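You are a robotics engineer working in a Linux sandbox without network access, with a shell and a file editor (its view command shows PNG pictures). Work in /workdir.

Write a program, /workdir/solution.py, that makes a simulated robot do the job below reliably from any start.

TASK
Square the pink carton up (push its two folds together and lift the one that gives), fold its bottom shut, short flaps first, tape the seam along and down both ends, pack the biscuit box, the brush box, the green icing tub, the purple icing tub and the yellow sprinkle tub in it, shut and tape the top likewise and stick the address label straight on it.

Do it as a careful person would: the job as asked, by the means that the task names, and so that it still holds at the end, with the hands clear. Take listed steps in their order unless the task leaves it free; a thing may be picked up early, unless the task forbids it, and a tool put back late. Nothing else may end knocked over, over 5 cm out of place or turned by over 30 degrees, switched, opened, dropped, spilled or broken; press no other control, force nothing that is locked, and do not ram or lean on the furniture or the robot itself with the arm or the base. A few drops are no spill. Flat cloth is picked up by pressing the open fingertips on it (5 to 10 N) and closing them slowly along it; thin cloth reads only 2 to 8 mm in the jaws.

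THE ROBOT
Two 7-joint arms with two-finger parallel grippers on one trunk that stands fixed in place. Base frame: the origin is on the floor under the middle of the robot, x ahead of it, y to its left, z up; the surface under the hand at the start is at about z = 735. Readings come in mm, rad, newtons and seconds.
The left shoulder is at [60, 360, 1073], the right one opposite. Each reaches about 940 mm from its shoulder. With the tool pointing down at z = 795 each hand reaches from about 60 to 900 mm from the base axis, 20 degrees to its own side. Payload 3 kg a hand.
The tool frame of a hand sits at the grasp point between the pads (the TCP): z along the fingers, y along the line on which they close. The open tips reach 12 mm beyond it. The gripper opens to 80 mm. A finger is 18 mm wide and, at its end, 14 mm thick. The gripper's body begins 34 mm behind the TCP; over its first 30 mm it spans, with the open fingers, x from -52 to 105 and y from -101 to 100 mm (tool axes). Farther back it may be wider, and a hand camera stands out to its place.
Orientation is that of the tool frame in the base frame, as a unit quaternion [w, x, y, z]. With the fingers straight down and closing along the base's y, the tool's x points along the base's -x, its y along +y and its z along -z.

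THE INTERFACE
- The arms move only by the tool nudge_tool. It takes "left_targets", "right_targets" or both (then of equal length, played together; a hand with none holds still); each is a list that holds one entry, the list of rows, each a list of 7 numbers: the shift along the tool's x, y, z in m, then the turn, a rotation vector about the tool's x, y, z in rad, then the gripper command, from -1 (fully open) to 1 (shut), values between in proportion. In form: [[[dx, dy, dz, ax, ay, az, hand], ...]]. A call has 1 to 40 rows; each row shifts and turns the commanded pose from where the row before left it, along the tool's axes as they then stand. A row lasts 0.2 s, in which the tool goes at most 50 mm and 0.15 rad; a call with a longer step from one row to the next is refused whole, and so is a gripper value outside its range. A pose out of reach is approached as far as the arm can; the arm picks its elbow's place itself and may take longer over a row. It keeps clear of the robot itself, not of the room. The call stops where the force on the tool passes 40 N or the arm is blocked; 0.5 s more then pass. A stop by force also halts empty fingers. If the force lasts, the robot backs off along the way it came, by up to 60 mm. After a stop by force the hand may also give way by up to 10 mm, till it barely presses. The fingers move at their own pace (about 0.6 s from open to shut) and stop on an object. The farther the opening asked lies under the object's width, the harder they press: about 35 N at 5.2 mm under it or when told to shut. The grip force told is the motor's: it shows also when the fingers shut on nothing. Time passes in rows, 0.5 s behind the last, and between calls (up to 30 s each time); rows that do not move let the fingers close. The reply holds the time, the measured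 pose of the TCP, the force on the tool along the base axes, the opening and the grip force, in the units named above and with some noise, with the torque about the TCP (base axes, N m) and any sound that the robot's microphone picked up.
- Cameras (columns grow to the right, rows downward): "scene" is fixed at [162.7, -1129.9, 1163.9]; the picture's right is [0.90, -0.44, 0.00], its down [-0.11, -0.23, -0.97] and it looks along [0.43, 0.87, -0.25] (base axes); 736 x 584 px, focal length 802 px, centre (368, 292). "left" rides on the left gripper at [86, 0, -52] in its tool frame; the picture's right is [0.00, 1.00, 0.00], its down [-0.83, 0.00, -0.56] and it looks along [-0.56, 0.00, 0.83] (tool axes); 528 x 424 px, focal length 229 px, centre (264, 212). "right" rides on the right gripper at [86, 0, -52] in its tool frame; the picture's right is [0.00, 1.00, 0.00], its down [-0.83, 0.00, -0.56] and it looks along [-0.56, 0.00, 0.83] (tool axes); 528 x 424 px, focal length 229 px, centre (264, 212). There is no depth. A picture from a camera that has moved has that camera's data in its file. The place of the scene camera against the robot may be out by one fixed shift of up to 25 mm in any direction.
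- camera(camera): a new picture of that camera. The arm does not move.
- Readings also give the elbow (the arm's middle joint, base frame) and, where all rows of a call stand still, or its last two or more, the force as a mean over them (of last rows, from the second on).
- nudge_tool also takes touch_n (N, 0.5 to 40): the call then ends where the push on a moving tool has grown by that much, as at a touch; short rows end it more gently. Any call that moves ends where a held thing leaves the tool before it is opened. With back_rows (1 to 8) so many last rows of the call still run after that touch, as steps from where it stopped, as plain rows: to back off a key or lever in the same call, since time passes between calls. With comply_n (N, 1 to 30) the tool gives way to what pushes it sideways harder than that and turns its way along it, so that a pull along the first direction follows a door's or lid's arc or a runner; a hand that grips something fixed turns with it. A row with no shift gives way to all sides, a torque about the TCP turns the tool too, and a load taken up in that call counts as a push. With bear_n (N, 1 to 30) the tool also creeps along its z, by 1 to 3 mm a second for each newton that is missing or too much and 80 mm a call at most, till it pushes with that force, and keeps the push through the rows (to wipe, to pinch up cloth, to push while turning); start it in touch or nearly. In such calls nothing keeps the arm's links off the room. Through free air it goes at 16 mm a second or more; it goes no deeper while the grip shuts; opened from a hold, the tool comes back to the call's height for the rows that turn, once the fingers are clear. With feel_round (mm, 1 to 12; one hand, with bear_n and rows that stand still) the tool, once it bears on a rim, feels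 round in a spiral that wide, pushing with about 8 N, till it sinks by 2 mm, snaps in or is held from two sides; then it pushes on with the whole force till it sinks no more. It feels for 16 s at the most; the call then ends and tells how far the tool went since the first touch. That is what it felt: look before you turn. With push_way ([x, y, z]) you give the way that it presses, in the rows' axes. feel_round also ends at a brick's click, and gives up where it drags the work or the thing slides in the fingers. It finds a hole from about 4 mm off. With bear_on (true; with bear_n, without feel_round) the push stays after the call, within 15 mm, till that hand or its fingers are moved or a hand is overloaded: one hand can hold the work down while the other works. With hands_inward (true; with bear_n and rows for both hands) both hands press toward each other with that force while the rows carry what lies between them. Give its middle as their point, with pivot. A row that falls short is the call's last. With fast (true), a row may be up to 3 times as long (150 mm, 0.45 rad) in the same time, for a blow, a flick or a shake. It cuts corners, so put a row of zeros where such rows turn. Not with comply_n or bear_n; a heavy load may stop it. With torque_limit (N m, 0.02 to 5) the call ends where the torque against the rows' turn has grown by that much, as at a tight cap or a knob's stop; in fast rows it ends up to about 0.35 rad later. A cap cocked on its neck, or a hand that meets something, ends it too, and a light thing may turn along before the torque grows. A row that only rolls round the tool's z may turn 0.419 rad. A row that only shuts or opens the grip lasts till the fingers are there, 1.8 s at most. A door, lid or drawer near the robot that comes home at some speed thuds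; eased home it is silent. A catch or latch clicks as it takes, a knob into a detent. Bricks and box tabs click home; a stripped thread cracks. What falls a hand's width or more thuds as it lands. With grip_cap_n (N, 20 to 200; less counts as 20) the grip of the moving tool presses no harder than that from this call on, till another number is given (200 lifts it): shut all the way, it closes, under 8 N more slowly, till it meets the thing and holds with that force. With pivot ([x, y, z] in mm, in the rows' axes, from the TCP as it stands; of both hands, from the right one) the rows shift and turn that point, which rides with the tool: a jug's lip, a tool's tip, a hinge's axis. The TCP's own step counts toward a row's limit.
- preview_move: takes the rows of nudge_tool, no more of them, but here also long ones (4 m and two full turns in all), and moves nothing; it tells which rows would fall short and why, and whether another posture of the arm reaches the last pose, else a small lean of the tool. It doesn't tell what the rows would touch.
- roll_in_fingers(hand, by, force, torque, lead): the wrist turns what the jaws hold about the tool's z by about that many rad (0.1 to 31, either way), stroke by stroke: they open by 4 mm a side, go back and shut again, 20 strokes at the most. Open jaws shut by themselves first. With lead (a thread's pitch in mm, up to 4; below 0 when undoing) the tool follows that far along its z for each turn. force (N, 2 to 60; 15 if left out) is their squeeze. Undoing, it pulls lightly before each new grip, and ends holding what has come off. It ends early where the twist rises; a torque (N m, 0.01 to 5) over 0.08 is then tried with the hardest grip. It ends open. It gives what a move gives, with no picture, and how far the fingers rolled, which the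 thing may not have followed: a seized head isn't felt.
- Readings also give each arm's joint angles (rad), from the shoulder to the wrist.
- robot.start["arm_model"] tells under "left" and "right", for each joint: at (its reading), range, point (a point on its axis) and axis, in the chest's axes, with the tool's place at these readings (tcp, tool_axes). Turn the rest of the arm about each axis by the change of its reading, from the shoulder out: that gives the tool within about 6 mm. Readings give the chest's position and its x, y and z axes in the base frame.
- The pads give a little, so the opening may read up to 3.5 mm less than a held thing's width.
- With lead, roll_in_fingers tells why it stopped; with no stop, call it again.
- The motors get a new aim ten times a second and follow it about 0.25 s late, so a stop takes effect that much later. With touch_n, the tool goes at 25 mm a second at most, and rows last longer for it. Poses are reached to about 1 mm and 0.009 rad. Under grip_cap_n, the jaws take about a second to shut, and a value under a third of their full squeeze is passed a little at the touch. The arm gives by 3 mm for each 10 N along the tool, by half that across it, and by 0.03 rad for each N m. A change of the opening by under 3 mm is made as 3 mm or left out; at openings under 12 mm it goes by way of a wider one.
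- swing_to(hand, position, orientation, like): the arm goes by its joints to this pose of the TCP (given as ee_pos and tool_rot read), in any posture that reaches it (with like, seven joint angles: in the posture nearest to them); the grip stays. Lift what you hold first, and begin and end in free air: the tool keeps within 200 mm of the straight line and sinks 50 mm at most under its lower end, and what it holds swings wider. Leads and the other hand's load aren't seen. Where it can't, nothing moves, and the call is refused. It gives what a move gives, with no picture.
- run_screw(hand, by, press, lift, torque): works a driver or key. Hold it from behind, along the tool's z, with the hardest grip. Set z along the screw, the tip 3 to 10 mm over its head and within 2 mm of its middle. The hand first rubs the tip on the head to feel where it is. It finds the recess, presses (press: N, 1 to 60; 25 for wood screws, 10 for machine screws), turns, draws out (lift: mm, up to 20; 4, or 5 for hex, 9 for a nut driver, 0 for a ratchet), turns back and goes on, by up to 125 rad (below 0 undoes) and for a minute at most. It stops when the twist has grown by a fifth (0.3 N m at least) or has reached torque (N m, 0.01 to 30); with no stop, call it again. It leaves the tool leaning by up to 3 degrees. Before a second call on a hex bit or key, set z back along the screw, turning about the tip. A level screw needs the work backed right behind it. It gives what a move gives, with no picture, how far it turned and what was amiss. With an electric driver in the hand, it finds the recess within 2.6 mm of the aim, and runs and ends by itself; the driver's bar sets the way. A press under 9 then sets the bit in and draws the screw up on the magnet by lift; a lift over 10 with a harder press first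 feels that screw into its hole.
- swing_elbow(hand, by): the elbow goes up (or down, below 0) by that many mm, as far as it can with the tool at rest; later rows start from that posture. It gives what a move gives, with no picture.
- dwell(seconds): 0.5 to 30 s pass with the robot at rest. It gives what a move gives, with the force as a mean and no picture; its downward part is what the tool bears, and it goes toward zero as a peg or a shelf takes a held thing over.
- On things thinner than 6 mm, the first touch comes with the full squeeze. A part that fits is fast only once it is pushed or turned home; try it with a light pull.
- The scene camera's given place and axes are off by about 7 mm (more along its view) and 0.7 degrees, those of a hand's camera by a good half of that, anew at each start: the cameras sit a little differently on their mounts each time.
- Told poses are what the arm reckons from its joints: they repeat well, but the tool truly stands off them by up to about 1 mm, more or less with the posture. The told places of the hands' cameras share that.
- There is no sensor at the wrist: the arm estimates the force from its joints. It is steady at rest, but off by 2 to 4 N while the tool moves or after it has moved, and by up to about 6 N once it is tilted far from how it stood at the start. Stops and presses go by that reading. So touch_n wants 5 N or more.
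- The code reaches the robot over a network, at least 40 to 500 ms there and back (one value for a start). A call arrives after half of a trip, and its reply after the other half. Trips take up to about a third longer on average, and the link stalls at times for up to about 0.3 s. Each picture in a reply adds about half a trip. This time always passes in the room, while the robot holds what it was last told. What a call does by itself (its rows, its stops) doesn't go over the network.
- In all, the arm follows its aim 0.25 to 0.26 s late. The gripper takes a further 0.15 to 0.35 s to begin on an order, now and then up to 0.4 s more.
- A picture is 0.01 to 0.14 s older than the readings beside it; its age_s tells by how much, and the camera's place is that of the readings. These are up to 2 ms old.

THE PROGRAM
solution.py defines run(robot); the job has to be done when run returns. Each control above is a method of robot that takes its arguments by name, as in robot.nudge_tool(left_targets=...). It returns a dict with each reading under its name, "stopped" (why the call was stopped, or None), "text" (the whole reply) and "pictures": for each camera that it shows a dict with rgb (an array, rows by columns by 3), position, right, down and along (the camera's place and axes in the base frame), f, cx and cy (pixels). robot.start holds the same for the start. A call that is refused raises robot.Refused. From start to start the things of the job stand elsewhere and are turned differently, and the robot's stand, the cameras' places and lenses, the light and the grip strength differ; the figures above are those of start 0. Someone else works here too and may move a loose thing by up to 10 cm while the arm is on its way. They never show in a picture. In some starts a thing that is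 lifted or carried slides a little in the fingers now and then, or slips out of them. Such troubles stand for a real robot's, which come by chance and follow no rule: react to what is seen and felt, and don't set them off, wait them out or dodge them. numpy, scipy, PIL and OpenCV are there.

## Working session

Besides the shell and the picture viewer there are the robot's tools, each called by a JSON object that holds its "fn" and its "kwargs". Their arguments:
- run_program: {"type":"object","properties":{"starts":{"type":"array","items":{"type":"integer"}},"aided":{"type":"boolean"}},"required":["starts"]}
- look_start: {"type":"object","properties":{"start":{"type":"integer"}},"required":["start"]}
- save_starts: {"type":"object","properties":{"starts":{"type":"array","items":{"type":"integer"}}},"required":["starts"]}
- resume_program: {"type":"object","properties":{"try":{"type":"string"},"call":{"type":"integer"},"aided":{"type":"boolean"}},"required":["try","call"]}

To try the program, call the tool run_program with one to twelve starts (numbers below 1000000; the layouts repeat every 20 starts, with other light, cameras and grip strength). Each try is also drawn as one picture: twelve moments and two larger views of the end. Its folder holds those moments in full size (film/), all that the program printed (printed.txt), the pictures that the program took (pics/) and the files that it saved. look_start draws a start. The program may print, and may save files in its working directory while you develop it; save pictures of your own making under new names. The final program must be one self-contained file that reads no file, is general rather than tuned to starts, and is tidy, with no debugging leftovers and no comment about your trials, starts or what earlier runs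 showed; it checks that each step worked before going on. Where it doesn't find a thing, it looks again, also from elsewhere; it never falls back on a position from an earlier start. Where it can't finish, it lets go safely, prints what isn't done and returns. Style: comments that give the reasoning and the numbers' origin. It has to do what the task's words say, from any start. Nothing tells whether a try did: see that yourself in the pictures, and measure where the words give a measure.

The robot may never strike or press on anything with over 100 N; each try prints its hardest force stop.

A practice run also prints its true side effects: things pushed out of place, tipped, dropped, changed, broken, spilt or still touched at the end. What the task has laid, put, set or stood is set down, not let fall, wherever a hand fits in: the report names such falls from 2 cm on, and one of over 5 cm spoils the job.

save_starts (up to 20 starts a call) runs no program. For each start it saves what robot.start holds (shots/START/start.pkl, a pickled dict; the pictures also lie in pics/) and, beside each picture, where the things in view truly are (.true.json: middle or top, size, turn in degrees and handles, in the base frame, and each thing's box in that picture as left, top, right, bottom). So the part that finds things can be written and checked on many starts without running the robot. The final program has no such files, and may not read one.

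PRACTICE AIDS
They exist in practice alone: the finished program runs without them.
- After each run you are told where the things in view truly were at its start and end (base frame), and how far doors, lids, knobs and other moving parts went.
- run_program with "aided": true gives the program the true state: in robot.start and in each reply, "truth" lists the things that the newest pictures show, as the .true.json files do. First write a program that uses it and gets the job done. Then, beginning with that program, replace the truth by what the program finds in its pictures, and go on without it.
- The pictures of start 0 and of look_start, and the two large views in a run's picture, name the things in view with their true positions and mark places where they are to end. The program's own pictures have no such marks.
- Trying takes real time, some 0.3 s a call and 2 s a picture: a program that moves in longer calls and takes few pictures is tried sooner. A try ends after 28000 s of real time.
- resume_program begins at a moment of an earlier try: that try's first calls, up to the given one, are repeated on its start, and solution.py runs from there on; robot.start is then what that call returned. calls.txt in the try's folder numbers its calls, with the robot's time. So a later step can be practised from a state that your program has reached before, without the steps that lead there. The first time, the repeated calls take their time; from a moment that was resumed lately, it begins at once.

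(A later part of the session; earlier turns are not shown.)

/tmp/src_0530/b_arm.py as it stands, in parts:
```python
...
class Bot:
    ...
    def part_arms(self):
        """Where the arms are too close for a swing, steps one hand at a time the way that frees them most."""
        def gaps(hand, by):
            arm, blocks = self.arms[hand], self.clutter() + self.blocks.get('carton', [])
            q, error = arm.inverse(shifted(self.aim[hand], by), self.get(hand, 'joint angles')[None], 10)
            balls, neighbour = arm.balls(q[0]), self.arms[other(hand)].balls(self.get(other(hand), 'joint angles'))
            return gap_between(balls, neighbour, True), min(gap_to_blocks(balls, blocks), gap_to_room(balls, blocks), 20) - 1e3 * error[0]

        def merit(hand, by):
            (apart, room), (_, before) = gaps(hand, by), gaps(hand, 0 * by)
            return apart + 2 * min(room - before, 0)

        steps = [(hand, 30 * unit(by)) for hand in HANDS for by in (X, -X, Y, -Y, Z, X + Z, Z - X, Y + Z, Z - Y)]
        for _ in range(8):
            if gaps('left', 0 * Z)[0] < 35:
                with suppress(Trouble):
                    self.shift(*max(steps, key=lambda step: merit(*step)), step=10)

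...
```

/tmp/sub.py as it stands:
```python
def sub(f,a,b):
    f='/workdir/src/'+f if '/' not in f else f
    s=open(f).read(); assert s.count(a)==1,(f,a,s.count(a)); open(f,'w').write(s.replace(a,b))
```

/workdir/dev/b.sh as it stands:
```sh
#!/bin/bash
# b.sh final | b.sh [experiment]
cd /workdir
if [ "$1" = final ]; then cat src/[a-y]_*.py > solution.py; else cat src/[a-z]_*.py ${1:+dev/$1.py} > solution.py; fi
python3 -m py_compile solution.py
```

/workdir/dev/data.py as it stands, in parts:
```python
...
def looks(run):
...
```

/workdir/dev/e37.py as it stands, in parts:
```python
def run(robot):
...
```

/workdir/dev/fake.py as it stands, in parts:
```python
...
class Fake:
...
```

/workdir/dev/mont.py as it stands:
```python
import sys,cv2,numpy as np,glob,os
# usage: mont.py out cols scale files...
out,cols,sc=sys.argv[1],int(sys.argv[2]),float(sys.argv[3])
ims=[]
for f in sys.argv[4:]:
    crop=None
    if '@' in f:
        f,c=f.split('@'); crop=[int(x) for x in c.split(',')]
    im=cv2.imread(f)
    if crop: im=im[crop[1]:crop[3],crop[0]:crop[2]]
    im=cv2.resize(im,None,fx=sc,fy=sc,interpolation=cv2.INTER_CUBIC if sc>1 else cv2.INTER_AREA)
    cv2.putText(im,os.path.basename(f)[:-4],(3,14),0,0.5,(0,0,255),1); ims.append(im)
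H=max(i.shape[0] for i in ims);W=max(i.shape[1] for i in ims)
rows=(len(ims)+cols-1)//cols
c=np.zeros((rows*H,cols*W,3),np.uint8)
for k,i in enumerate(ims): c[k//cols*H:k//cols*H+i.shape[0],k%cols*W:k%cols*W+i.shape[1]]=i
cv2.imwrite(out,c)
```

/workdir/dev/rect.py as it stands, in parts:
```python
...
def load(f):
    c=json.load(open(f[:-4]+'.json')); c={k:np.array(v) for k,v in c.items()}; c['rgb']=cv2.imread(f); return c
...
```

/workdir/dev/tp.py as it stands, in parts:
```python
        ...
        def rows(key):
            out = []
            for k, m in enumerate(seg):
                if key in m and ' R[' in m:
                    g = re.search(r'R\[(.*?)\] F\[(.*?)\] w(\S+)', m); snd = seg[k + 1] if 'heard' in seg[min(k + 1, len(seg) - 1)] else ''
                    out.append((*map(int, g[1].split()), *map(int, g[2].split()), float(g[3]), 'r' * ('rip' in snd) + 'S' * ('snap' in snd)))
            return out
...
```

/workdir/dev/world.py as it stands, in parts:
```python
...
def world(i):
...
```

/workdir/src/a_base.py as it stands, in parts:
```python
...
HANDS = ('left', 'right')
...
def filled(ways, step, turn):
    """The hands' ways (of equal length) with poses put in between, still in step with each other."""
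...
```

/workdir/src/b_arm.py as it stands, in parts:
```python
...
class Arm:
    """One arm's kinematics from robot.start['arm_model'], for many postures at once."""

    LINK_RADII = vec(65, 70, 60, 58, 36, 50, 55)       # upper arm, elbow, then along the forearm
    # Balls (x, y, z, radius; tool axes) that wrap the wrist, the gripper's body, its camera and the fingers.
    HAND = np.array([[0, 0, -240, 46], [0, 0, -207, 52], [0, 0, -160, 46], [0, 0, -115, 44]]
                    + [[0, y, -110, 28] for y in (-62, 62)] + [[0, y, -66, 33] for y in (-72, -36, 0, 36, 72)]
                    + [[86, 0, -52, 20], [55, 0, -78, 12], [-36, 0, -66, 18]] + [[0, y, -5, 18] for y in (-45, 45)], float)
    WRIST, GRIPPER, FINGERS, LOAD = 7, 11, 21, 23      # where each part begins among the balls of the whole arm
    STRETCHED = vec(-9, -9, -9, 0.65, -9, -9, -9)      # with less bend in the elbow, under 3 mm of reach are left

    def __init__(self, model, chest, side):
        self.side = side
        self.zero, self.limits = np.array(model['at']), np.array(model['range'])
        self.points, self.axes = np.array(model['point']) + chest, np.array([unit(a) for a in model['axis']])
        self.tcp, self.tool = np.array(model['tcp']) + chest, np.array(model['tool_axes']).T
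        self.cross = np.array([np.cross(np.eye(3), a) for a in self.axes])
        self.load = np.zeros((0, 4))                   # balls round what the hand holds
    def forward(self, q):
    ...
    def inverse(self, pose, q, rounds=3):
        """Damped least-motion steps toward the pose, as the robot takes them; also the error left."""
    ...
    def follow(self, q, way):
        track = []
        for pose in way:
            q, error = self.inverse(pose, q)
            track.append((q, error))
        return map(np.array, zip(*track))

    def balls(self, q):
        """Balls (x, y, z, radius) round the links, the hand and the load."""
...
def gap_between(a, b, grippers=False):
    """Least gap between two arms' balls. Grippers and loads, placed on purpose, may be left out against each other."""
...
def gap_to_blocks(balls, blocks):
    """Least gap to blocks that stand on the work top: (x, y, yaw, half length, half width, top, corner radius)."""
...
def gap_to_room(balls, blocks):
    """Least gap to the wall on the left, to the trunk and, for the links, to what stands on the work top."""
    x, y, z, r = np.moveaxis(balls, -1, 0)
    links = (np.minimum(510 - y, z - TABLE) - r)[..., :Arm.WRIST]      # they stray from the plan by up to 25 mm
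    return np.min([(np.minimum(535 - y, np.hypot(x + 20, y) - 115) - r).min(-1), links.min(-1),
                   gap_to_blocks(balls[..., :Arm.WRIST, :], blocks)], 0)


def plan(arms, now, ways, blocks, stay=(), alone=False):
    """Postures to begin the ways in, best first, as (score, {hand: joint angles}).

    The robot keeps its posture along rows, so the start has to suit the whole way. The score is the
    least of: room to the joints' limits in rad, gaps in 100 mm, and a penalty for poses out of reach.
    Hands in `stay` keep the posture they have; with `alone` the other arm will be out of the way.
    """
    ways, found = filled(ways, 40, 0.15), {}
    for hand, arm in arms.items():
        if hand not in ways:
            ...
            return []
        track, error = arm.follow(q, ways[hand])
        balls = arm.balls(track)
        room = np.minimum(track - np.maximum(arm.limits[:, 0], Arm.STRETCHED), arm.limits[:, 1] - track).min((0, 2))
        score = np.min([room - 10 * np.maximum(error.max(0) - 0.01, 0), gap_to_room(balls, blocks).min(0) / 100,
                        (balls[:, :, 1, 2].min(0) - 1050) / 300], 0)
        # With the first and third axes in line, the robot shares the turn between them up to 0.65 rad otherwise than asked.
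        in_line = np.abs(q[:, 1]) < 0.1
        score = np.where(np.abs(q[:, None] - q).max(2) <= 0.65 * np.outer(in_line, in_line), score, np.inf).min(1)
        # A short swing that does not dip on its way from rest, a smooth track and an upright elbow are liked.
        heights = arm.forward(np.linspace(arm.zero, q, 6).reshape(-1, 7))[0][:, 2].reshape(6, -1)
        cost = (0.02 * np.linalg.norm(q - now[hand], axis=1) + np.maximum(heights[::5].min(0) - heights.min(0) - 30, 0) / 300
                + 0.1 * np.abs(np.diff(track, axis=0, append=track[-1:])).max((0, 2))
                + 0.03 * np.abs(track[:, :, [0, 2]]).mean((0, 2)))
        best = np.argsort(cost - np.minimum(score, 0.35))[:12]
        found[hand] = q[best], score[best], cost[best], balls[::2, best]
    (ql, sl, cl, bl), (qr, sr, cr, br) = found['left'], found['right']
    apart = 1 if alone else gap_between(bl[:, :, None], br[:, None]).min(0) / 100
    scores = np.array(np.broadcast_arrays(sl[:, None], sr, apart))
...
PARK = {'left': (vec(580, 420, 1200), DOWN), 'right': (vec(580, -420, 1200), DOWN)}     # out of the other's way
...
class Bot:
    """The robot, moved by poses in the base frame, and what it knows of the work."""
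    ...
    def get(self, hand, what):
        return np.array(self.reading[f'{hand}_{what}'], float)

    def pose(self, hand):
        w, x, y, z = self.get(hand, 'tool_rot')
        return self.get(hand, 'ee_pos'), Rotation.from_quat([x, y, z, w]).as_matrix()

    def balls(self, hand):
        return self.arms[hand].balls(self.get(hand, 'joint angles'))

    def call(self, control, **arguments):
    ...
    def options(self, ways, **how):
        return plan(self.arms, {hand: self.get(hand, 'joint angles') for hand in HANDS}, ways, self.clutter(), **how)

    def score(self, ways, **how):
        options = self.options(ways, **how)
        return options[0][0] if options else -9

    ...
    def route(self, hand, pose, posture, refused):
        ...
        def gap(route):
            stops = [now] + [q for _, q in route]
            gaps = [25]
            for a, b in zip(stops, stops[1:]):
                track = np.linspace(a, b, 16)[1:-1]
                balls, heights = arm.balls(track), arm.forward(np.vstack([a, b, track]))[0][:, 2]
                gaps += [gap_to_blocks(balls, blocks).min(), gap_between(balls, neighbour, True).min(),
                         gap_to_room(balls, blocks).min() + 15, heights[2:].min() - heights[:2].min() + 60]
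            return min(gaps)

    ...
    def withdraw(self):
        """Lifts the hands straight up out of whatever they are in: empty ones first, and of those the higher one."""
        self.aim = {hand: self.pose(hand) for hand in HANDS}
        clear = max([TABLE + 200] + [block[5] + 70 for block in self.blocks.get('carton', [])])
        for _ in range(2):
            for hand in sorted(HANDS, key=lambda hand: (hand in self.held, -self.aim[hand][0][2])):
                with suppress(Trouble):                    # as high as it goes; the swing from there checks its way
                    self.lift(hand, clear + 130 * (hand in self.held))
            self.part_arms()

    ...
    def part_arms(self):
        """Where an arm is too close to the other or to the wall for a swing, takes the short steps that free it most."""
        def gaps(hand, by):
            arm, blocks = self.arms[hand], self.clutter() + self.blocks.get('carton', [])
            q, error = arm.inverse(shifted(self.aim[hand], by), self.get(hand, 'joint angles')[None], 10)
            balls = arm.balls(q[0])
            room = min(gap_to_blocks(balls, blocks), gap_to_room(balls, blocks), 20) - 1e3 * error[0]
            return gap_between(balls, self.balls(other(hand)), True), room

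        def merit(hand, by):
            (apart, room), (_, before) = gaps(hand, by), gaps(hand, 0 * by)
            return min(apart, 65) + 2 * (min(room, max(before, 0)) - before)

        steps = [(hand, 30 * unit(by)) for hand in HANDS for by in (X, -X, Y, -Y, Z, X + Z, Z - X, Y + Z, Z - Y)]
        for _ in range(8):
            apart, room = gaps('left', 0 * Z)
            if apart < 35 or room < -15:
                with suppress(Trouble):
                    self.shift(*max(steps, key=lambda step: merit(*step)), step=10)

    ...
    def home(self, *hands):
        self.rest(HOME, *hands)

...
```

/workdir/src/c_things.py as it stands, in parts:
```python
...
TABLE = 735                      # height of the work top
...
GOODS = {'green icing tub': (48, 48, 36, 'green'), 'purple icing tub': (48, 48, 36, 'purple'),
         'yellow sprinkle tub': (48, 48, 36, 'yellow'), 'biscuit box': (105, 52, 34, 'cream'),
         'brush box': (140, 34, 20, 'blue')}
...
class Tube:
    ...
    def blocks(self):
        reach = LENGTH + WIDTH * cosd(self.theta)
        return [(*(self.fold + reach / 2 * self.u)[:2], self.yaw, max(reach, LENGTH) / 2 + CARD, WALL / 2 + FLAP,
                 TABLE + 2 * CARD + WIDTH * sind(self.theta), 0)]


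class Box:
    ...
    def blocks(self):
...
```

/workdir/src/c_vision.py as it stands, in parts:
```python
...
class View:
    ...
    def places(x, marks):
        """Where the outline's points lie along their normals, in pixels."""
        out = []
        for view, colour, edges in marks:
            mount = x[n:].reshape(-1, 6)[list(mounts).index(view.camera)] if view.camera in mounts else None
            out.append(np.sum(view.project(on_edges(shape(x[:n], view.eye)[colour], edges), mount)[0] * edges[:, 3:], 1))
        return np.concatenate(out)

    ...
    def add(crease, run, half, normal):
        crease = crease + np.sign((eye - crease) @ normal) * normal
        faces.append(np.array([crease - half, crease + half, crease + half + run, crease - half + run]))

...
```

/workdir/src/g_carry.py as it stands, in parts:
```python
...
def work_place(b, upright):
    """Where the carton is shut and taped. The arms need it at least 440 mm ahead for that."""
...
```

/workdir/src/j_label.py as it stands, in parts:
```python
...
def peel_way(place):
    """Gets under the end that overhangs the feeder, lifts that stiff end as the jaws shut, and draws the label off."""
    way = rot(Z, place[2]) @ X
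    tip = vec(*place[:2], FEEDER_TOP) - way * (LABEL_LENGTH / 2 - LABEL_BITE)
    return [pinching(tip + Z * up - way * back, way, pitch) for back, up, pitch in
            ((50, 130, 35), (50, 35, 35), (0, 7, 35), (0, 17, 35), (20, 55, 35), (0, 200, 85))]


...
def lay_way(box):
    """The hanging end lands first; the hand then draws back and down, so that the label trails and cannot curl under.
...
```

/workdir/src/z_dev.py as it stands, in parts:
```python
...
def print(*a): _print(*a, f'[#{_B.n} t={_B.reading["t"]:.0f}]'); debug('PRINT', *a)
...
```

```bash
cd /workdir; ls runs/093_start417/pics; f=$(ls runs/093_start417/pics/*right.png | tail -1); python3 dev/mont.py /tmp/m.png 1 2 $f; cat ${f%.png}.json
```

```text
389_right.json
389_right.png
390_scene.json
390_scene.png
{"position": [536.6, -189.4, 1341.2], "right": [0.9238, 0.3828, 0.0045], "down": [0.2504, -0.5955, -0.7632], "along": [-0.2894, 0.7062, -0.6461], "f": 229.4, "cx": 264.0, "cy": 212.0, "age_s": 0.049}
```

View /tmp/m.png

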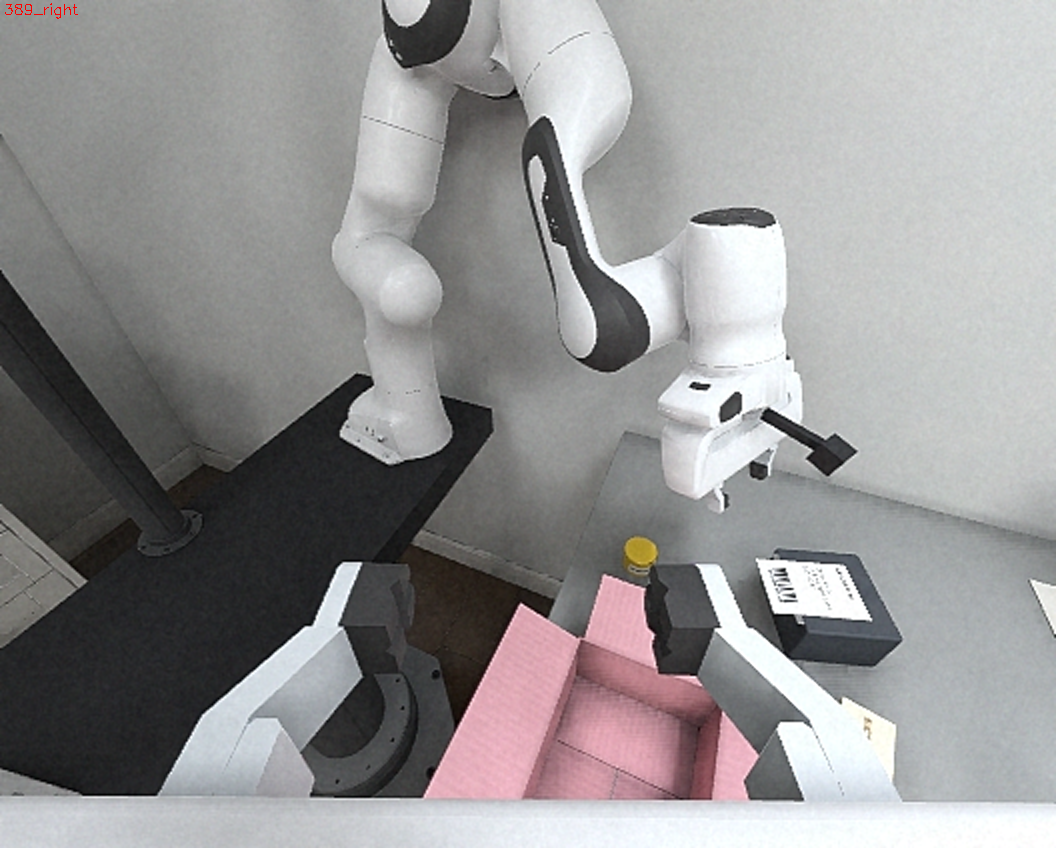

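```bash
cd /workdir; cat > /tmp/l7.py <<'EOF'
import json, numpy as np
def ray(f,u,v,z=735):
    c=json.load(open(f)); d=np.array(c['along'])+np.array(c['right'])*(u-c['cx'])/c['f']+np.array(c['down'])*(v-c['cy'])/c['f']; p=np.array(c['position']); return (p+d*(z-p[2])/d[2]).round()
f='/workdir/runs/093_start417/pics/389_right.json'
for u,v in ((414,548),(553,598),(205,463),(235,474)): print('floor',ray(f,u/2,v/2,0))
for u,v in ((624,432),(1055,535),(830,480),(552,610)): print('table',ray(f,u/2,v/2))
EOF
python3 /tmp/l7.py; grep -o '"[a-z_ ]*":' shots/17/pics/000_scene.true.json | sort | uniq -c | head -20; grep -n "wall\|edge" src/d_eyes.py | head -20
```

```text
floor [-173.  518.    0.]
floor [330. 529.   0.]
floor [-1188.   536.     0.]
floor [-1024.   538.     0.]
table [452. 525. 735.]
table [1148.  546.  735.]
table [824. 540. 735.]
table [448. 118. 735.]
      6 "axis":
     14 "box":
     15 "centre":
      9 "foot_top_z":
      5 "handles":
      6 "moves":
     16 "name":
      6 "now":
      6 "pivot":
      6 "shut_open":
     10 "size":
      1 "things":
      9 "tilt":
      1 "time_s":
      1 "top":
     10 "yaw":
173:    b.edge = (b.tube.fold + 180 * b.tube.u)[0] - 150       # the work top reaches at least as near as the flat carton
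```

```bash
cd /workdir; grep -l "leant" runs/0[6-9]*/log.txt | head -20; grep -h -B1 "leant" runs/0[7-9]*/log.txt | head -30; cat > /tmp/l8.py <<'EOF'
exec(open('/workdir/dev/world.py').read())
b=world(0); arm=b.arms['left']; rows=[]
for f in sorted(glob.glob('/workdir/runs/0[789]*/looks.jsonl')):
    for l in open(f):
        try: l=json.loads(l)
        except: continue
        q=np.array(l['reading']['left_joint angles']); p,R,P,A=arm.forward(q[None])
        rows.append((P[0,3,1]+45*abs(A[0,3,1])+60, P[0,3,1], f.split('/')[3], l['step'], l['kind']))
rows.sort(reverse=True)
print(len(rows))
seen=set()
for r in rows[:400]:
    if (r[2],r[3]) not in seen and len(seen)<30: seen.add((r[2],r[3])); print(round(r[0]),round(r[1]),*r[2:])
EOF
python3 /tmp/l8.py
```

```text
runs/066_start14/log.txt
runs/073_start3/log.txt
runs/074_start15/log.txt
runs/074_start3/log.txt
runs/075_start114/log.txt
runs/078_start133/log.txt
runs/084_start143/log.txt
runs/084_start144/log.txt
runs/084_start147/log.txt
runs/084_start166/log.txt
runs/089_start0/log.txt
runs/090_start18/log.txt
runs/092_start417/log.txt
runs/093_start417/log.txt
#487 932s withdraw< R[ 421  246 1048] F[ 2 -1 -4] w29.9
   >> the left forearm leant on something, up to 28 N
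--
#583 1124s lay_label<stick_label L[469  36 878] F[-1  0 -3] w9.0
   >> the left forearm leant on something, up to 43 N
--
#584 1125s withdraw< L[469  36 880] F[-2 -2 -5] w9.0
   >> the left forearm leant on something, up to 17 N
--
#523 1040s lay_label<stick_label L[540  58 889] F[ 0 -1  0] w9.0
   >> the left forearm leant on something, up to 30 N
--
#201 398s roll_carton<turn_over L[441  46 819] F[1 0 2] w79.5 R[ 439 -198  817] F[ 1 -4  0] w79.9
   >> the left wrist leant on something, up to 45 N
--
#202 400s withdraw< L[442  46 984] F[ 1 -2  1] w79.9
   >> the left wrist leant on something, up to 27 N
--
#489 1118s along_seam<lay L[476  28 877] F[-1  0  2] w55.9
   >> the left forearm leant on something, up to 24 N
--
#490 1120s lift<withdraw L[476  28 882] F[-1  2  0] w55.9
   >> the left forearm leant on something, up to 21 N
--
#324 594s ready<fetch L[ 573  359 1008] F[ 0 -2  2] w65.5
   >> the left wrist leant on something, up to 14 N
--
#478 818s hold_flaps<lay L[497  30 856] F[0 1 9] w80.0
   >> the left forearm leant on something, up to 29 N
--
6129
542 439 076_start116  rel
537 449 078_start133 taping the top see_held
536 434 093_start417  run
529 426 078_start137 packing the purple icing tub close_in
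529 425 076_start101  rel
527 428 075_start108 standing it bottom up see_carton
526 427 077_start128 standing it bottom up see_carton
522 418 076_start102  rel
521 418 078_start139 standing it bottom up see_carton
518 420 073_start3 taping the top see_held
514 421 075_start104 opening its top out see_carton
513 419 074_start1 taping the top along_seam
513 411 077_start119 standing it bottom up see_carton
508 404 090_start5 purple icing tub close_in
506 407 090_start0 yellow sprinkle tub close_in
505 400 084_start144 packing the purple icing tub close_in
504 399 084_start147 packing the purple icing tub close_in
502 397 084_start153 packing the purple icing tub close_in
499 410 073_start3 opening its top out see_carton
499 411 078_start135 opening its top out see_carton
499 405 075_start104 folding the top shut see_carton
499 406 075_start113 folding the bottom shut see_carton
498 406 077_start122 folding the bottom shut see_carton
498 419 075_start100 folding the bottom shut see_carton
497 393 088_start319 standing it bottom up see_carton
496 391 088_start313 packing the purple icing tub close_in
496 405 078_start139 opening its top out see_carton
495 402 074_start2 folding the bottom shut see_carton
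495 406 074_start3 opening its top out see_carton
495 407 074_start3 folding the bottom shut see_carton
```

```bash
cd /workdir; cat dev/fake.py | head -90
```

```text
"""Dry run on a robot that only integrates its rows, with the eyes stubbed: finds crashes, tells nothing about physics."""
import sys, random
exec(open('/workdir/dev/world.py').read())
class Fake:
    class Refused(Exception): pass
    def __init__(s,i,p):
        s.start=Rb(i).start; s.p=p; s.rng=random.Random(i)
        s.r={k:v for k,v in s.start.items() if k not in('pictures','truth')}; s.r.update(text='',stopped=None); s.n=0
        s.arms={h:Arm(s.start['arm_model'][h],vec(*s.start['chest position']),sd) for h,sd in zip(HANDS,(1,-1))}
    def pose(s,h):
        w,x,y,z=s.r[h+'_tool_rot']; return vec(*s.r[h+'_ee_pos']),Rotation.from_quat([x,y,z,w]).as_matrix()
    def put(s,h,p,R,q=None):
        x,y,z,w=Rotation.from_matrix(R).as_quat(); s.r[h+'_ee_pos']=p; s.r[h+'_tool_rot']=[w,x,y,z]
        s.r[h+'_joint angles']=s.arms[h].inverse((p,R),np.array([s.r[h+'_joint angles'] if q is None else q]))[0][0]
    def reply(s,dt,**k): s.n+=1; s.r['t']+=dt; return dict(s.r,**k)
    def nudge_tool(s,**k):
        stop=s.rng.random()<(s.p*10 if 'touch_n' in k else s.p)
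        for h in HANDS:
            rows=k.get(h+'_targets',[[]])[0]
            for row in rows[:len(rows)//2] if stop else rows:
                assert np.linalg.norm(row[:3])<=0.05 and np.linalg.norm(row[3:6])<=0.15 and abs(row[6])<=1,row
                p,R=s.pose(h); s.put(h,p+R@vec(*row[:3])*1000,R@Rotation.from_rotvec(row[3:6]).as_matrix()); s.r[h+'_grip_width']=max(40*(1-row[6]),W[0])
        return s.reply(1, **({'stopped':'fake stop'} if stop else {}))
    def swing_to(s,hand,position,orientation,like):
        if s.rng.random()<10*s.p: raise s.Refused('fake')
        w,x,y,z=orientation; s.put(hand,vec(*position),Rotation.from_quat([x,y,z,w]).as_matrix(),like); return s.reply(3)
    def dwell(s,seconds): return s.reply(seconds)
    def camera(s,camera): return dict(s.reply(0.3),pictures={camera:s.start['pictures'][camera]})
W=[10]
_take=Bot.take
def take(s,hand,name,width,balls):
    W[0]=width; _take(s,hand,name,width,balls)
Bot.take=take
def find_carton(b,views):
    if b.tube is None: b.tube=WORLD.tube
    if b.box and FK.rng.random()<0.02: b.box=Box(b.box.rim[0]+40,b.box.rim[1]+40,b.box.yaw,b.box.upright,0,list(b.box.flaps.values())); print('moved')
    b.blocks['carton']=(b.box or b.tube).blocks(); return True
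def find(b,name,views): note(b,name,b.places.get(name,WORLD.places.get(name))); return True
def learn_mounts(b,views): b.lessons=1; b.edge=WORLD.edge
def see_held(b,*a): return np.zeros(3)
def lies_inside(b,n,v): return len(v)==1
_taped=taped
def taped(b): _taped(b); return True
def label_on_top(b): b.home(); return vec(0,0,90) if 'label' in b.packed else None
def make_room(b,flat): return False
_gives=gives
def gives(b,tube): _gives(b,tube); return FK.rng.random()<0.5
_drag=Bot.drag
Bot.drag=lambda *a: None
_co=carry_out
def carry_out(b,words,step):
    print('==',words,FK.n,round(time.time()-T0),flush=True); return _co(b,words,step)
_route=Bot.route
def route(b,hand,pose,posture,refused):
    g,r=_route(b,hand,pose,posture,refused)
    if g<0: import traceback; print('   route',hand,round(g),len(r),[f.name for f in traceback.extract_stack()[-6:-3]],pose[0].round(),posture,b.aim[hand][0].round())
    return g,r
Bot.route=route
for a in sys.argv[1:]:
    i,p=a.split(':'); WORLD=world(int(i)); FK=Fake(int(i),float(p)); T0=time.time(); run(FK)
```

```bash
cd /workdir; cat > /tmp/p4.py <<'EOF'
exec(open('/tmp/sub.py').read())
sub('b_arm.py', '''    links = (np.minimum(510 - y, z - TABLE) - r)[..., :Arm.WRIST]      # they stray from the plan by up to 25 mm
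''', '''    links = (np.minimum(510 - y, z - TABLE) - r)[..., :Arm.WRIST]      # they stray from the plan by up to 25 mm
    links[..., Arm.ELBOW] -= 25                                        # its housing stands out of its ball sideways
''')
sub('b_arm.py', '''    WRIST, GRIPPER, FINGERS, LOAD = 7, 11, 21, 23      # where each part begins among the balls of the whole arm
''', '''    ELBOW, WRIST, GRIPPER, FINGERS, LOAD = 1, 7, 11, 21, 23        # where each part begins among the whole arm's balls
''')
EOF
python3 /tmp/p4.py
python3 - <<'EOF'
s=open('/workdir/dev/fake.py').read()
s=s.replace("for a in sys.argv[1:]:", '''import os, traceback
if os.environ.get('OLD'):
    exec(open('/workdir/src/b_arm.py').read().split('def gap_to_room')[1].split('def plan')[0].replace('-= 25','-= 0').join(['def gap_to_room','']))
_ready=Bot.ready
def ready(b,ways,jaws=None,**k):
    s=b.score(ways,**k)
    if s<0.05: print('   low',round(float(s),2),[f.name for f in traceback.extract_stack()[-3:-1]])
    return _ready(b,ways,jaws,**k)
Bot.ready=ready
_put=Fake.put; LAST=[None]
def put(s,h,*a):
    _put(s,h,*a)
    if h=='left':
        p,R,P,A=s.arms[h].forward(np.array([s.r['left_joint angles']])); e=P[0,3,1]+45*abs(A[0,3,1])+60
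        w=[f.name for f in traceback.extract_stack() if f.name not in ('call','go','put','nudge_tool','swing_to','move','swing','leg','travel')][-2:]
        if e>512 and (w,int(e//10))!=LAST[0]: LAST[0]=(w,int(e//10)); print('   elbow',round(e),w)
Fake.put=put
for a in sys.argv[1:]:''').replace("T0=time.time(); run(FK)","T0=time.time(); print('LAYOUT',i); run(FK)")
open('/workdir/dev/fake.py','w').write(s)
EOF
(OLD=1 OMP_NUM_THREADS=1 timeout 560 python3 dev/fake.py 8:0 19:0 17:0 13:0 4:0 7:0 > /tmp/f_old.txt 2>&1 &); OMP_NUM_THREADS=1 timeout 560 python3 dev/fake.py 8:0 19:0 17:0 13:0 4:0 7:0 > /tmp/f_new.txt 2>&1; sleep 10; grep -v "^==" /tmp/f_old.txt | cut -c1-110 | head -70; echo; echo NEW; grep -v "^==" /tmp/f_new.txt | cut -c1-110| head -70
```

```text
LAYOUT 8
While squaring the carton up: the fold does not give.
The carton is packed, taped and labelled.
LAYOUT 19
moved
moved
While taping the bottom: a flap has slipped past the fingers.
The carton is packed, taped and labelled.
LAYOUT 17
moved
   low -0.0 ['seal', 'lay']
moved
The carton is packed, taped and labelled.
LAYOUT 13
moved
The carton is packed, taped and labelled.
LAYOUT 4
moved
The carton is packed, taped and labelled.
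LAYOUT 7
While squaring the carton up: the fold does not give.
moved
The carton is packed, taped and labelled.

NEW
LAYOUT 8
While squaring the carton up: the fold does not give.
The carton is packed, taped and labelled.
LAYOUT 19
moved
moved
While taping the bottom: a flap has slipped past the fingers.
The carton is packed, taped and labelled.
LAYOUT 17
moved
   low -0.0 ['seal', 'lay']
moved
The carton is packed, taped and labelled.
LAYOUT 13
moved
The carton is packed, taped and labelled.
LAYOUT 4
The carton is packed, taped and labelled.
LAYOUT 7
While squaring the carton up: the fold does not give.
moved
   low -0.04 ['stick_label', 'peel']
The carton is packed, taped and labelled.
```

```bash
cd /workdir; sed -n 1,75p src/j_label.py
```

```text
# ---------------------------------------------------------------- the address label

LABEL_BITE = 17                  # how much of the label's free end the fingers take


def pinching(tip, way, pitch):
    """The left hand's pose that holds the label at this point, running along `way` and down by `pitch`.

    The fingers cross the label at 35 degrees. Straight along it, the wrist would be stretched and could not turn.
    """
    R = frame(way * cosd(pitch) - Z * sind(pitch), np.cross(Z, way)) @ rot(Y, 35)
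    return tip - R[:, 2] * TIP, R


def peel_way(place):
    """Gets under the end that overhangs the feeder, lifts that stiff end as the jaws shut, and draws the label off."""
    way = rot(Z, place[2]) @ X
    tip = vec(*place[:2], FEEDER_TOP) - way * (LABEL_LENGTH / 2 - LABEL_BITE)
    return [pinching(tip + Z * up - way * back, way, pitch) for back, up, pitch in
            ((50, 130, 35), (50, 35, 35), (0, 7, 35), (0, 17, 35), (20, 55, 35), (0, 200, 85))]


def label_spot(box, along):
    # As on the leaflet: in the middle of one long flap's length, 33 mm beside the seam.
    return box.top + 33 * box.f + along * box.s


def lay_way(box):
    """The hanging end lands first; the hand then draws back and down, so that the label trails and cannot curl under.

    Held flatter than this, the wrist would be stretched and the elbow would swing out to the wall.
    """
    return [pinching(label_spot(box, along) + up * Z, -box.s, pitch) for along, up, pitch in
            ((50, 190, 85), (-21, 122, 65), (-21, 90, 65), (-2, 79, 65), (17, 59, 65), (28, 39, 65), (35, 23, 65))]


def press_way(box, along, lean):
    pose = tip_pose(label_spot(box, along), leaning(-box.s, lean), 1 if lean else 0)
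    return [shifted(pose, up * Z) for up in (10, -8)]


def press(b, way):
    """Comes down to a touch and 3 mm on, which is some 10 N."""
    b.move('right', way[0], step=20)
    b.move('right', way[1], touch_n=6)
    b.shift('right', -3 * Z, still=3)


def peel(b):
    b.park('right')
    b.ready({'left': peel_way(b.places['label']) + lay_way(b.box)}, 50)
    close_in(b, 'left', 'label', lambda place: peel_way(place)[:3])
    way = peel_way(b.places['label'])
    b.move('left', way[1])
    b.move('left', way[2], step=6, still=1)
    b.jaws('left', 14)
    b.move('left', way[3], step=4, still=4, jaws=0)
    b.held['left'] = Hold('label', b.places['label'], way[3])
    b.move('left', way[4], step=6)
    b.move('left', way[5], lay_way(b.box)[0], step=25)


def lay_label(b):
    """The right hand pins the label's far end before the left one lets go; it would else follow the fingers."""
    way = lay_way(b.box)
    if b.score({'left': way}, stay=('left',), alone=True) < 0.25:
        with suppress(Trouble):
            b.ready({'left': way})                         # the long way here has let the posture drift
    watch = shifted(press_way(b.box, -45, 35)[0], 130 * Z - 70 * b.box.s)
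    b.ready({'left': way + way[-1:], 'right': [watch] * len(way) + press_way(b.box, -30, 55)[1:]}, 36, stay=('left',))
    box = see_carton(b, 'scene', 'right')
    way = lay_way(box)
    b.move('left', *way[:2], step=15)
```

```bash
cd /workdir; cat > /tmp/l9.py <<'EOF'
exec(open('/workdir/dev/world.py').read())
newf=gap_to_room
exec(open('/workdir/src/b_arm.py').read().split('def gap_to_room')[1].split('def plan')[0].replace('-= 25','-= 0').join(['def gap_to_room','']))
oldf=gap_to_room
for i in range(20):
    b=world(i)
    for h in HANDS:
        q=b.arms[h].inverse(PARK[h],b.arms[h].zero[None],30)[0][0]; b.reading[h+'_joint angles']=q; b.aim[h]=PARK[h]
    for n in GOODS: b.blocks.pop(n,None)
    b.box=work_place(b,True); b.blocks['carton']=b.box.blocks()
    out=[]
    for gap_to_room in (oldf,newf):
        ways={'left': peel_way(b.places['label']) + lay_way(b.box)}
        s,q=b.options(ways)[0]; arm=b.arms['left']
        tr,e=arm.follow(q['left'][None],filled(ways,40,.15)['left']); p,R,P,A=arm.forward(tr[:,0])
        out.append((round(float(s),2),round((P[:,3,1]+45*abs(A[:,3,1])+60).max())))
    print(i,b.places['label'].round(),b.box.rim[:2],out)
EOF
python3 /tmp/l9.py
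```

```text
0 [811. 202.   6.] [510. -55.] [(0.35, 402), (0.35, 402)]
1 [575. 345. -18.] [450. -45.] [(0.21, 477), (0.21, 477)]
2 [630. 345.   0.] [510. -55.] [(0.26, 451), (0.11, 479)]
3 [728. 268.  -9.] [510. -55.] [(0.6, 442), (0.6, 442)]
4 [744. 262.  28.] [490. -55.] [(0.55, 410), (0.55, 410)]
5 [642. 274.   8.] [510. -55.] [(0.57, 438), (0.57, 438)]
6 [560. 237.  23.] [440. -95.] [(0.64, 425), (0.64, 425)]
7 [636. 270. -27.] [490. -55.] [(0.26, 453), (0.1, 453)]
8 [726. 233.  -8.] [510. -55.] [(0.61, 433), (0.61, 433)]
9 [590. 284.  37.] [440. -55.] [(0.54, 429), (0.54, 429)]
10 [662. 273.   8.] [510. -55.] [(0.62, 438), (0.62, 438)]
11 [695. 291.  -7.] [570. -55.] [(0.58, 449), (0.58, 449)]
12 [770. 215.   4.] [510. -55.] [(0.61, 409), (0.61, 409)]
13 [711. 234.  26.] [470. -75.] [(0.63, 412), (0.63, 412)]
14 [530. 245.   0.] [440. -55.] [(0.24, 432), (0.24, 432)]
15 [619. 203.  -3.] [440. -55.] [(0.34, 413), (0.34, 413)]
16 [665. 294. -12.] [510. -55.] [(0.27, 449), (0.1, 424)]
17 [748. 240.  18.] [570. -55.] [(0.64, 414), (0.64, 414)]
18 [551. 240. -23.] [440. -75.] [(0.19, 476), (0.19, 476)]
19 [601. 339.  14.] [440. -45.] [(0.34, 442), (0.27, 442)]
```

```bash
cd /workdir; cat > /tmp/p5.py <<'EOF'
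exec(open('/tmp/sub.py').read())
sub('b_arm.py', '''    links[..., Arm.ELBOW] -= 25                                        # its housing stands out of its ball sideways
''', '')
sub('b_arm.py', '''        """Where an arm is too close to the other or to the wall for a swing, takes the short steps that free it most."""
''', '''        """Where the arms are too close for a swing, steps one hand at a time the way that frees them most."""
''')
sub('b_arm.py', '''            return min(apart, 65) + 2 * (min(room, max(before, 0)) - before)
''', '''            return apart + 2 * min(room - before, 0)
''')
sub('b_arm.py', '''            apart, room = gaps('left', 0 * Z)
            if apart < 35 or room < -15:
''', '''            if gaps('left', 0 * Z)[0] < 35:
''')
EOF
python3 /tmp/p5.py
cat > dev/e37.py <<'EOF'

def run(robot):
    b = Bot(robot)
    np.set_printoptions(precision=3)
    print(b.get('left', 'joint angles'), b.get('left', 'elbow'))
    for _ in range(2):
        r = b.call('swing_elbow', hand='left', by=40)
        print(r['stopped'], b.get('left', 'joint angles'), b.get('left', 'elbow'))
    b.aim['left'] = b.pose('left')
    b.home(); print('home')
EOF
dev/b.sh e37
```

```text
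(no output)
```

{"fn": "resume_program", "kwargs": {"try": "091_start417", "call": 337}}

```text
start 417: the program crashed; ended at 667 s after 4 calls; force stops 0; side effects: none; picture: runs/094_start417/film.png
truly, at the start (base frame, mm): biscuit box middle [807.0, 80.0, 752.0], turned -101.0 degrees; pink carton inside top [600.0, 49.0, 813.0], turned -99.0 degrees; brush box middle [802.0, -70.0, 745.0], turned -102.0 degrees; green icing tub middle [792.0, -231.0, 753.0], turned -81.0 degrees; purple icing tub middle [619.0, 227.0, 753.0], turned 41.0 degrees; yellow sprinkle tub middle [536.0, 241.0, 753.0], turned 32.0 degrees; address label middle [748.0, 239.0, 810.0], turned -72.0 degrees; pink carton left bottom flap middle [564.0, 85.0, 743.0], turned to 0.0 degrees (shut 90.0, open 0.0); pink carton right bottom flap middle [533.0, -123.0, 739.0], turned to -0.0 degrees (shut 90.0, open 0.0); pink carton front bottom flap middle [556.0, 55.0, 737.0], turned to 0.0 degrees (shut 90.0, open 0.0); pink carton back bottom flap middle [533.0, -93.0, 746.0], turned to 0.0 degrees (shut 90.0, open 0.0); pink carton right wall middle [616.0, -136.0, 739.0], turned to 2.0 degrees (shut 90.0, open 0.0); pink carton back wall middle [621.0, -106.0, 746.0], turned to 178.0 degrees (shut 90.0, open 0.0); pink carton left wall middle [648.0, 72.0, 743.0], turned to 2.0 degrees (shut 90.0, open 0.0); label feeder middle [773.0, 247.0, 772.0], turned -72.0 degrees; pink carton right top flap middle [700.0, -149.0, 739.0], turned to -0.0 degrees (shut 90.0, open 0.0)
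truly, at the end (base frame, mm): pink carton middle [649.0, -54.0, 787.0], turned -92.0 degrees; biscuit box middle [807.0, 80.0, 752.0], turned -101.0 degrees; pink carton inside top [572.0, -52.0, 743.0], turned -92.0 degrees; brush box middle [802.0, -70.0, 745.0], turned -102.0 degrees; green icing tub middle [610.0, -75.0, 759.0], turned -22.0 degrees; purple icing tub middle [619.0, 227.0, 753.0], turned 41.0 degrees; yellow sprinkle tub middle [536.0, 241.0, 753.0], turned 32.0 degrees; address label middle [748.0, 239.0, 810.0], turned -72.0 degrees; pink carton left top flap middle [574.0, 88.0, 846.0], turned to -72.2 degrees (shut 90.0, open 0.0); pink carton left wall middle [575.0, 52.0, 787.0], turned to 87.9 degrees (shut 90.0, open 0.0); label feeder middle [773.0, 247.0, 772.0], turned -72.0 degrees; pink carton front top flap middle [685.0, -55.0, 851.0], turned to -70.0 degrees (shut 90.0, open 0.0); pink carton right top flap middle [570.0, -198.0, 847.0], turned to -71.1 degrees (shut 90.0, open 0.0); pink carton left bottom flap middle [575.0, 14.0, 741.0], turned to 89.9 degrees (shut 90.0, open 0.0); pink carton back top flap middle [459.0, -55.0, 850.0], turned to -71.9 degrees (shut 90.0, open 0.0); pink carton back wall middle [495.0, -56.0, 787.0], turned to 92.1 degrees (shut 90.0, open 0.0)
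truly, parts that move: pink carton left bottom flap turns from 90 (shut) to 0 (open) degrees: 0 at the start, 0 to 89.9 on the way, 89.9 at the end; pink carton right bottom flap turns from 90 (shut) to 0 (open) degrees: -0 at the start, -0 to -0 on the way, -0 at the end; pink carton front bottom flap turns from 90 (shut) to 0 (open) degrees: 0 at the start, 0 to 90.2 on the way, 90.2 at the end; pink carton back bottom flap turns from 90 (shut) to 0 (open) degrees: 0 at the start, 0 to 0 on the way, 0 at the end; pink carton right wall turns from 90 (shut) to 0 (open) degrees: 2 at the start, 2 to 2 on the way, 2 at the end; pink carton back wall turns from 90 (shut) to 0 (open) degrees: 178 at the start, 92.1 to 178 on the way, 92.1 at the end; pink carton left wall turns from 90 (shut) to 0 (open) degrees: 2 at the start, 2 to 87.9 on the way, 87.9 at the end; pink carton right top flap turns from 90 (shut) to 0 (open) degrees: -0 at the start, -71.1 to -0 on the way, -71.1 at the end
[ 2.133 -0.349 -1.943  2.321 -0.504  0.401 -3.122] [ 198.1  433.8 1360.1] [#0 t=660]
None [ 2.56  -0.168 -2.344  2.344 -0.024  0.349 -3.464] [ 183.9  371.  1375.1] [#1 t=662]
None [ 2.56  -0.168 -2.344  2.344 -0.026  0.349 -3.461] [ 183.9  371.  1375.1] [#2 t=663]
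Traceback (most recent call last):
  File "solution.py", line 2348, in run
    b.home(); print('home')
    ~~~~~~^^
  File "solution.py", line 531, in home
    self.rest(HOME, *hands)
    ~~~~~~~~~^^^^^^^^^^^^^^
  File "solution.py", line 528, in rest
    self.ready({hand: [places[hand]] for hand in away})
    ~~~~~~~~~~^^^^^^^^^^^^^^^^^^^^^^^^^^^^^^^^^^^^^^^^^
  File "solution.py", line 2247, in <lambda>
    f = lambda *a, **k: new(old, *a, **k)
                        ~~~^^^^^^^^^^^^^^
  File "solution.py", line 2278, in _
    return old(b, ways, jaws, **k)
  File "solution.py", line 400, in ready
    self.travel(firsts, options)
    ~~~~~~~~~~~^^^^^^^^^^^^^^^^^
  File "solution.py", line 421, in travel
    if not all(self.leg(hand, *leg, gap, refused[hand]) for leg in route):
           ~~~^^^^^^^^^^^^^^^^^^^^^^^^^^^^^^^^^^^^^^^^^^^^^^^^^^^^^^^^^^^
  File "solution.py", line 421, in <genexpr>
    if not all(self.leg(hand, *leg, gap, refused[hand]) for leg in route):
               ~~~~~~~~^^^^^^^^^^^^^^^^^^^^^^^^^^^^^^^^
  File "solution.py", line 470, in leg
    if self.swing(hand, pose, posture) or gap > 10 and all(self.swing(hand, *stop) for stop in zip(poses, stops)):
       ~~~~~~~~~~^^^^^^^^^^^^^^^^^^^^^
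  File "solution.py", line 484, in swing
    raise Trouble(reply['stopped'])
<run_path>.Trouble: stopped (left hand): the arm was blocked (forearm on something outside); the commanded pose is now the measured one
```

```bash
cd /workdir; cat > /tmp/p6.py <<'EOF'
exec(open('/tmp/sub.py').read())
sub('b_arm.py', '''def plan(arms, now, ways, blocks, stay=(), alone=False):
''', '''def elbow_gap(balls):
    """The elbow's housing stands 105 mm out to the side, farther than its ball, and so is the first to meet the wall."""
    return 520 - 105 - balls[..., Arm.ELBOW, 1]


def plan(arms, now, ways, blocks, stay=(), alone=False):
''')
sub('b_arm.py', '''score, np.inf).min(1)
''', '''score, np.inf).min(1)
        score = np.minimum(score, elbow_gap(balls).min(0) / 100)
''')
sub('b_arm.py', '''                gaps += [gap_to_blocks(balls, blocks).min(), gap_between(balls, neighbour, True).min(),
''', '''                gaps += [gap_to_blocks(balls, blocks).min(), gap_between(balls, neighbour, True).min(), elbow_gap(balls).min(),
''')
sub('b_arm.py', '''        """Lifts the hands straight up out of whatever they are in: empty ones first, and of those the higher one."""
''', '''        """Lifts the hands straight up out of whatever they are in: empty ones first, and of those the higher one."""
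        if elbow_gap(self.balls('left')) < 0:
            with suppress(Trouble):
                self.call('swing_elbow', hand='left', by=40)           # at its highest it is off the wall
''')
EOF
python3 /tmp/p6.py
cat > dev/e37.py <<'EOF'

def run(robot):
    b = Bot(robot)
    np.set_printoptions(precision=3)
    for _ in range(4):
        b.withdraw()
        print(b.get('left', 'joint angles'), b.get('left', 'elbow'))
        try:
            b.home(); print('home'); break
        except Trouble as t:
            print(t, b.get('left', 'joint angles'), b.get('left', 'elbow'))
EOF
dev/b.sh e37
```

```text
(no output)
```

{"fn": "resume_program", "kwargs": {"try": "091_start417", "call": 337}}

```text
start 417: the program ran to its end; ended at 675 s after 6 calls; force stops 0; side effects: none; picture: runs/095_start417/film.png
truly, at the start (base frame, mm): biscuit box middle [807.0, 80.0, 752.0], turned -101.0 degrees; pink carton inside top [600.0, 49.0, 813.0], turned -99.0 degrees; brush box middle [802.0, -70.0, 745.0], turned -102.0 degrees; green icing tub middle [792.0, -231.0, 753.0], turned -81.0 degrees; purple icing tub middle [619.0, 227.0, 753.0], turned 41.0 degrees; yellow sprinkle tub middle [536.0, 241.0, 753.0], turned 32.0 degrees; address label middle [748.0, 239.0, 810.0], turned -72.0 degrees; pink carton left bottom flap middle [564.0, 85.0, 743.0], turned to 0.0 degrees (shut 90.0, open 0.0); pink carton right bottom flap middle [533.0, -123.0, 739.0], turned to -0.0 degrees (shut 90.0, open 0.0); pink carton front bottom flap middle [556.0, 55.0, 737.0], turned to 0.0 degrees (shut 90.0, open 0.0); pink carton back bottom flap middle [533.0, -93.0, 746.0], turned to 0.0 degrees (shut 90.0, open 0.0); pink carton right wall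 middle [616.0, -136.0, 739.0], turned to 2.0 degrees (shut 90.0, open 0.0); pink carton back wall middle [621.0, -106.0, 746.0], turned to 178.0 degrees (shut 90.0, open 0.0); pink carton left wall middle [648.0, 72.0, 743.0], turned to 2.0 degrees (shut 90.0, open 0.0); label feeder middle [773.0, 247.0, 772.0], turned -72.0 degrees; pink carton right top flap middle [700.0, -149.0, 739.0], turned to -0.0 degrees (shut 90.0, open 0.0)
truly, at the end (base frame, mm): pink carton middle [649.0, -54.0, 787.0], turned -92.0 degrees; biscuit box middle [807.0, 80.0, 752.0], turned -101.0 degrees; pink carton inside top [572.0, -52.0, 743.0], turned -92.0 degrees; brush box middle [802.0, -70.0, 745.0], turned -102.0 degrees; green icing tub middle [610.0, -75.0, 759.0], turned -22.0 degrees; purple icing tub middle [619.0, 227.0, 753.0], turned 41.0 degrees; yellow sprinkle tub middle [536.0, 241.0, 753.0], turned 32.0 degrees; address label middle [748.0, 239.0, 810.0], turned -72.0 degrees; pink carton right top flap middle [570.0, -198.0, 847.0], turned to -71.1 degrees (shut 90.0, open 0.0); pink carton left top flap middle [574.0, 88.0, 846.0], turned to -72.2 degrees (shut 90.0, open 0.0); pink carton back top flap middle [459.0, -55.0, 850.0], turned to -71.9 degrees (shut 90.0, open 0.0); pink carton right wall middle [569.0, -162.0, 787.0], turned to 87.9 degrees (shut 90.0, open 0.0); pink carton back wall middle [495.0, -56.0, 787.0], turned to 92.1 degrees (shut 90.0, open 0.0); pink carton front top flap middle [685.0, -55.0, 851.0], turned to -70.0 degrees (shut 90.0, open 0.0); red tape gun middle [676.0, -359.0, 764.0], turned 8.0 degrees; pink carton left wall middle [575.0, 52.0, 787.0], turned to 87.9 degrees (shut 90.0, open 0.0)
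truly, parts that move: pink carton left bottom flap turns from 90 (shut) to 0 (open) degrees: 0 at the start, 0 to 89.9 on the way, 89.9 at the end; pink carton right bottom flap turns from 90 (shut) to 0 (open) degrees: -0 at the start, -0 to -0 on the way, -0 at the end; pink carton front bottom flap turns from 90 (shut) to 0 (open) degrees: 0 at the start, 0 to 90.2 on the way, 90.2 at the end; pink carton back bottom flap turns from 90 (shut) to 0 (open) degrees: 0 at the start, 0 to 0 on the way, 0 at the end; pink carton right wall turns from 90 (shut) to 0 (open) degrees: 2 at the start, 2 to 87.9 on the way, 87.9 at the end; pink carton back wall turns from 90 (shut) to 0 (open) degrees: 178 at the start, 92.1 to 178 on the way, 92.1 at the end; pink carton left wall turns from 90 (shut) to 0 (open) degrees: 2 at the start, 2 to 87.9 on the way, 87.9 at the end; pink carton right top flap turns from 90 (shut) to 0 (open) degrees: -0 at the start, -71.1 to -0 on the way, -71.1 at the end
[ 2.56  -0.168 -2.344  2.344 -0.024  0.349 -3.464] [ 183.9  371.  1375.1] [#1 t=662]
stopped (left hand): the arm was blocked (forearm on something outside); the commanded pose is now the measured one [ 1.986 -0.305 -1.723  2.265 -0.3    0.581 -3.259] [ 177.9  425.  1370.9] [#3 t=667]
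[ 2.023 -0.244 -1.763  2.271 -0.19   0.565 -3.335] [ 173.   406.8 1376.1] [#4 t=668]
home [#6 t=675]
```

```bash
cd /workdir; cat runs/095_start417/log.txt | head -40
```

```text
#1 662s withdraw< L[620 228 965] F[-2  0  0] w65.8
   >> left hand out of reach, approached as far as the arm can: row 1
   >> the left forearm leant on something, up to 9 N
PRINT [ 2.56  -0.168 -2.344  2.344 -0.024  0.349 -3.464] [ 183.9  371.  1375.1]
   route left 3 10
#2 664s travel<ready R[ 480 -300 1140] F[0 1 1] w55.8
   route left 3 10
#3 667s travel<ready L[ 612  207 1007] F[-1  0  1] w65.8
   >> the left forearm leant on something, up to 77 N
   >> stopped (left hand): the arm was blocked (forearm on something outside); the commanded pose is now the measured one
PRINT stopped (left hand): the arm was blocked (forearm on something outside); the commanded pose is now the measured one [ 1.986 -0.305 -1.723  2.265 -0.3    0.581 -3.259] [ 177.9  425.  1370.9]
#4 668s withdraw< L[ 612  207 1007] F[-2  0  0] w65.8
   >> left hand out of reach, approached as far as the arm can: row 1
PRINT [ 2.023 -0.244 -1.763  2.271 -0.19   0.565 -3.335] [ 173.   406.8 1376.1]
   route left 2 -8
#5 670s travel<ready L[ 612  207 1117] F[-1  0  0] w65.8
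#6 675s travel<ready L[ 480  300 1140] F[-1 -1  0] w65.8
PRINT home
```

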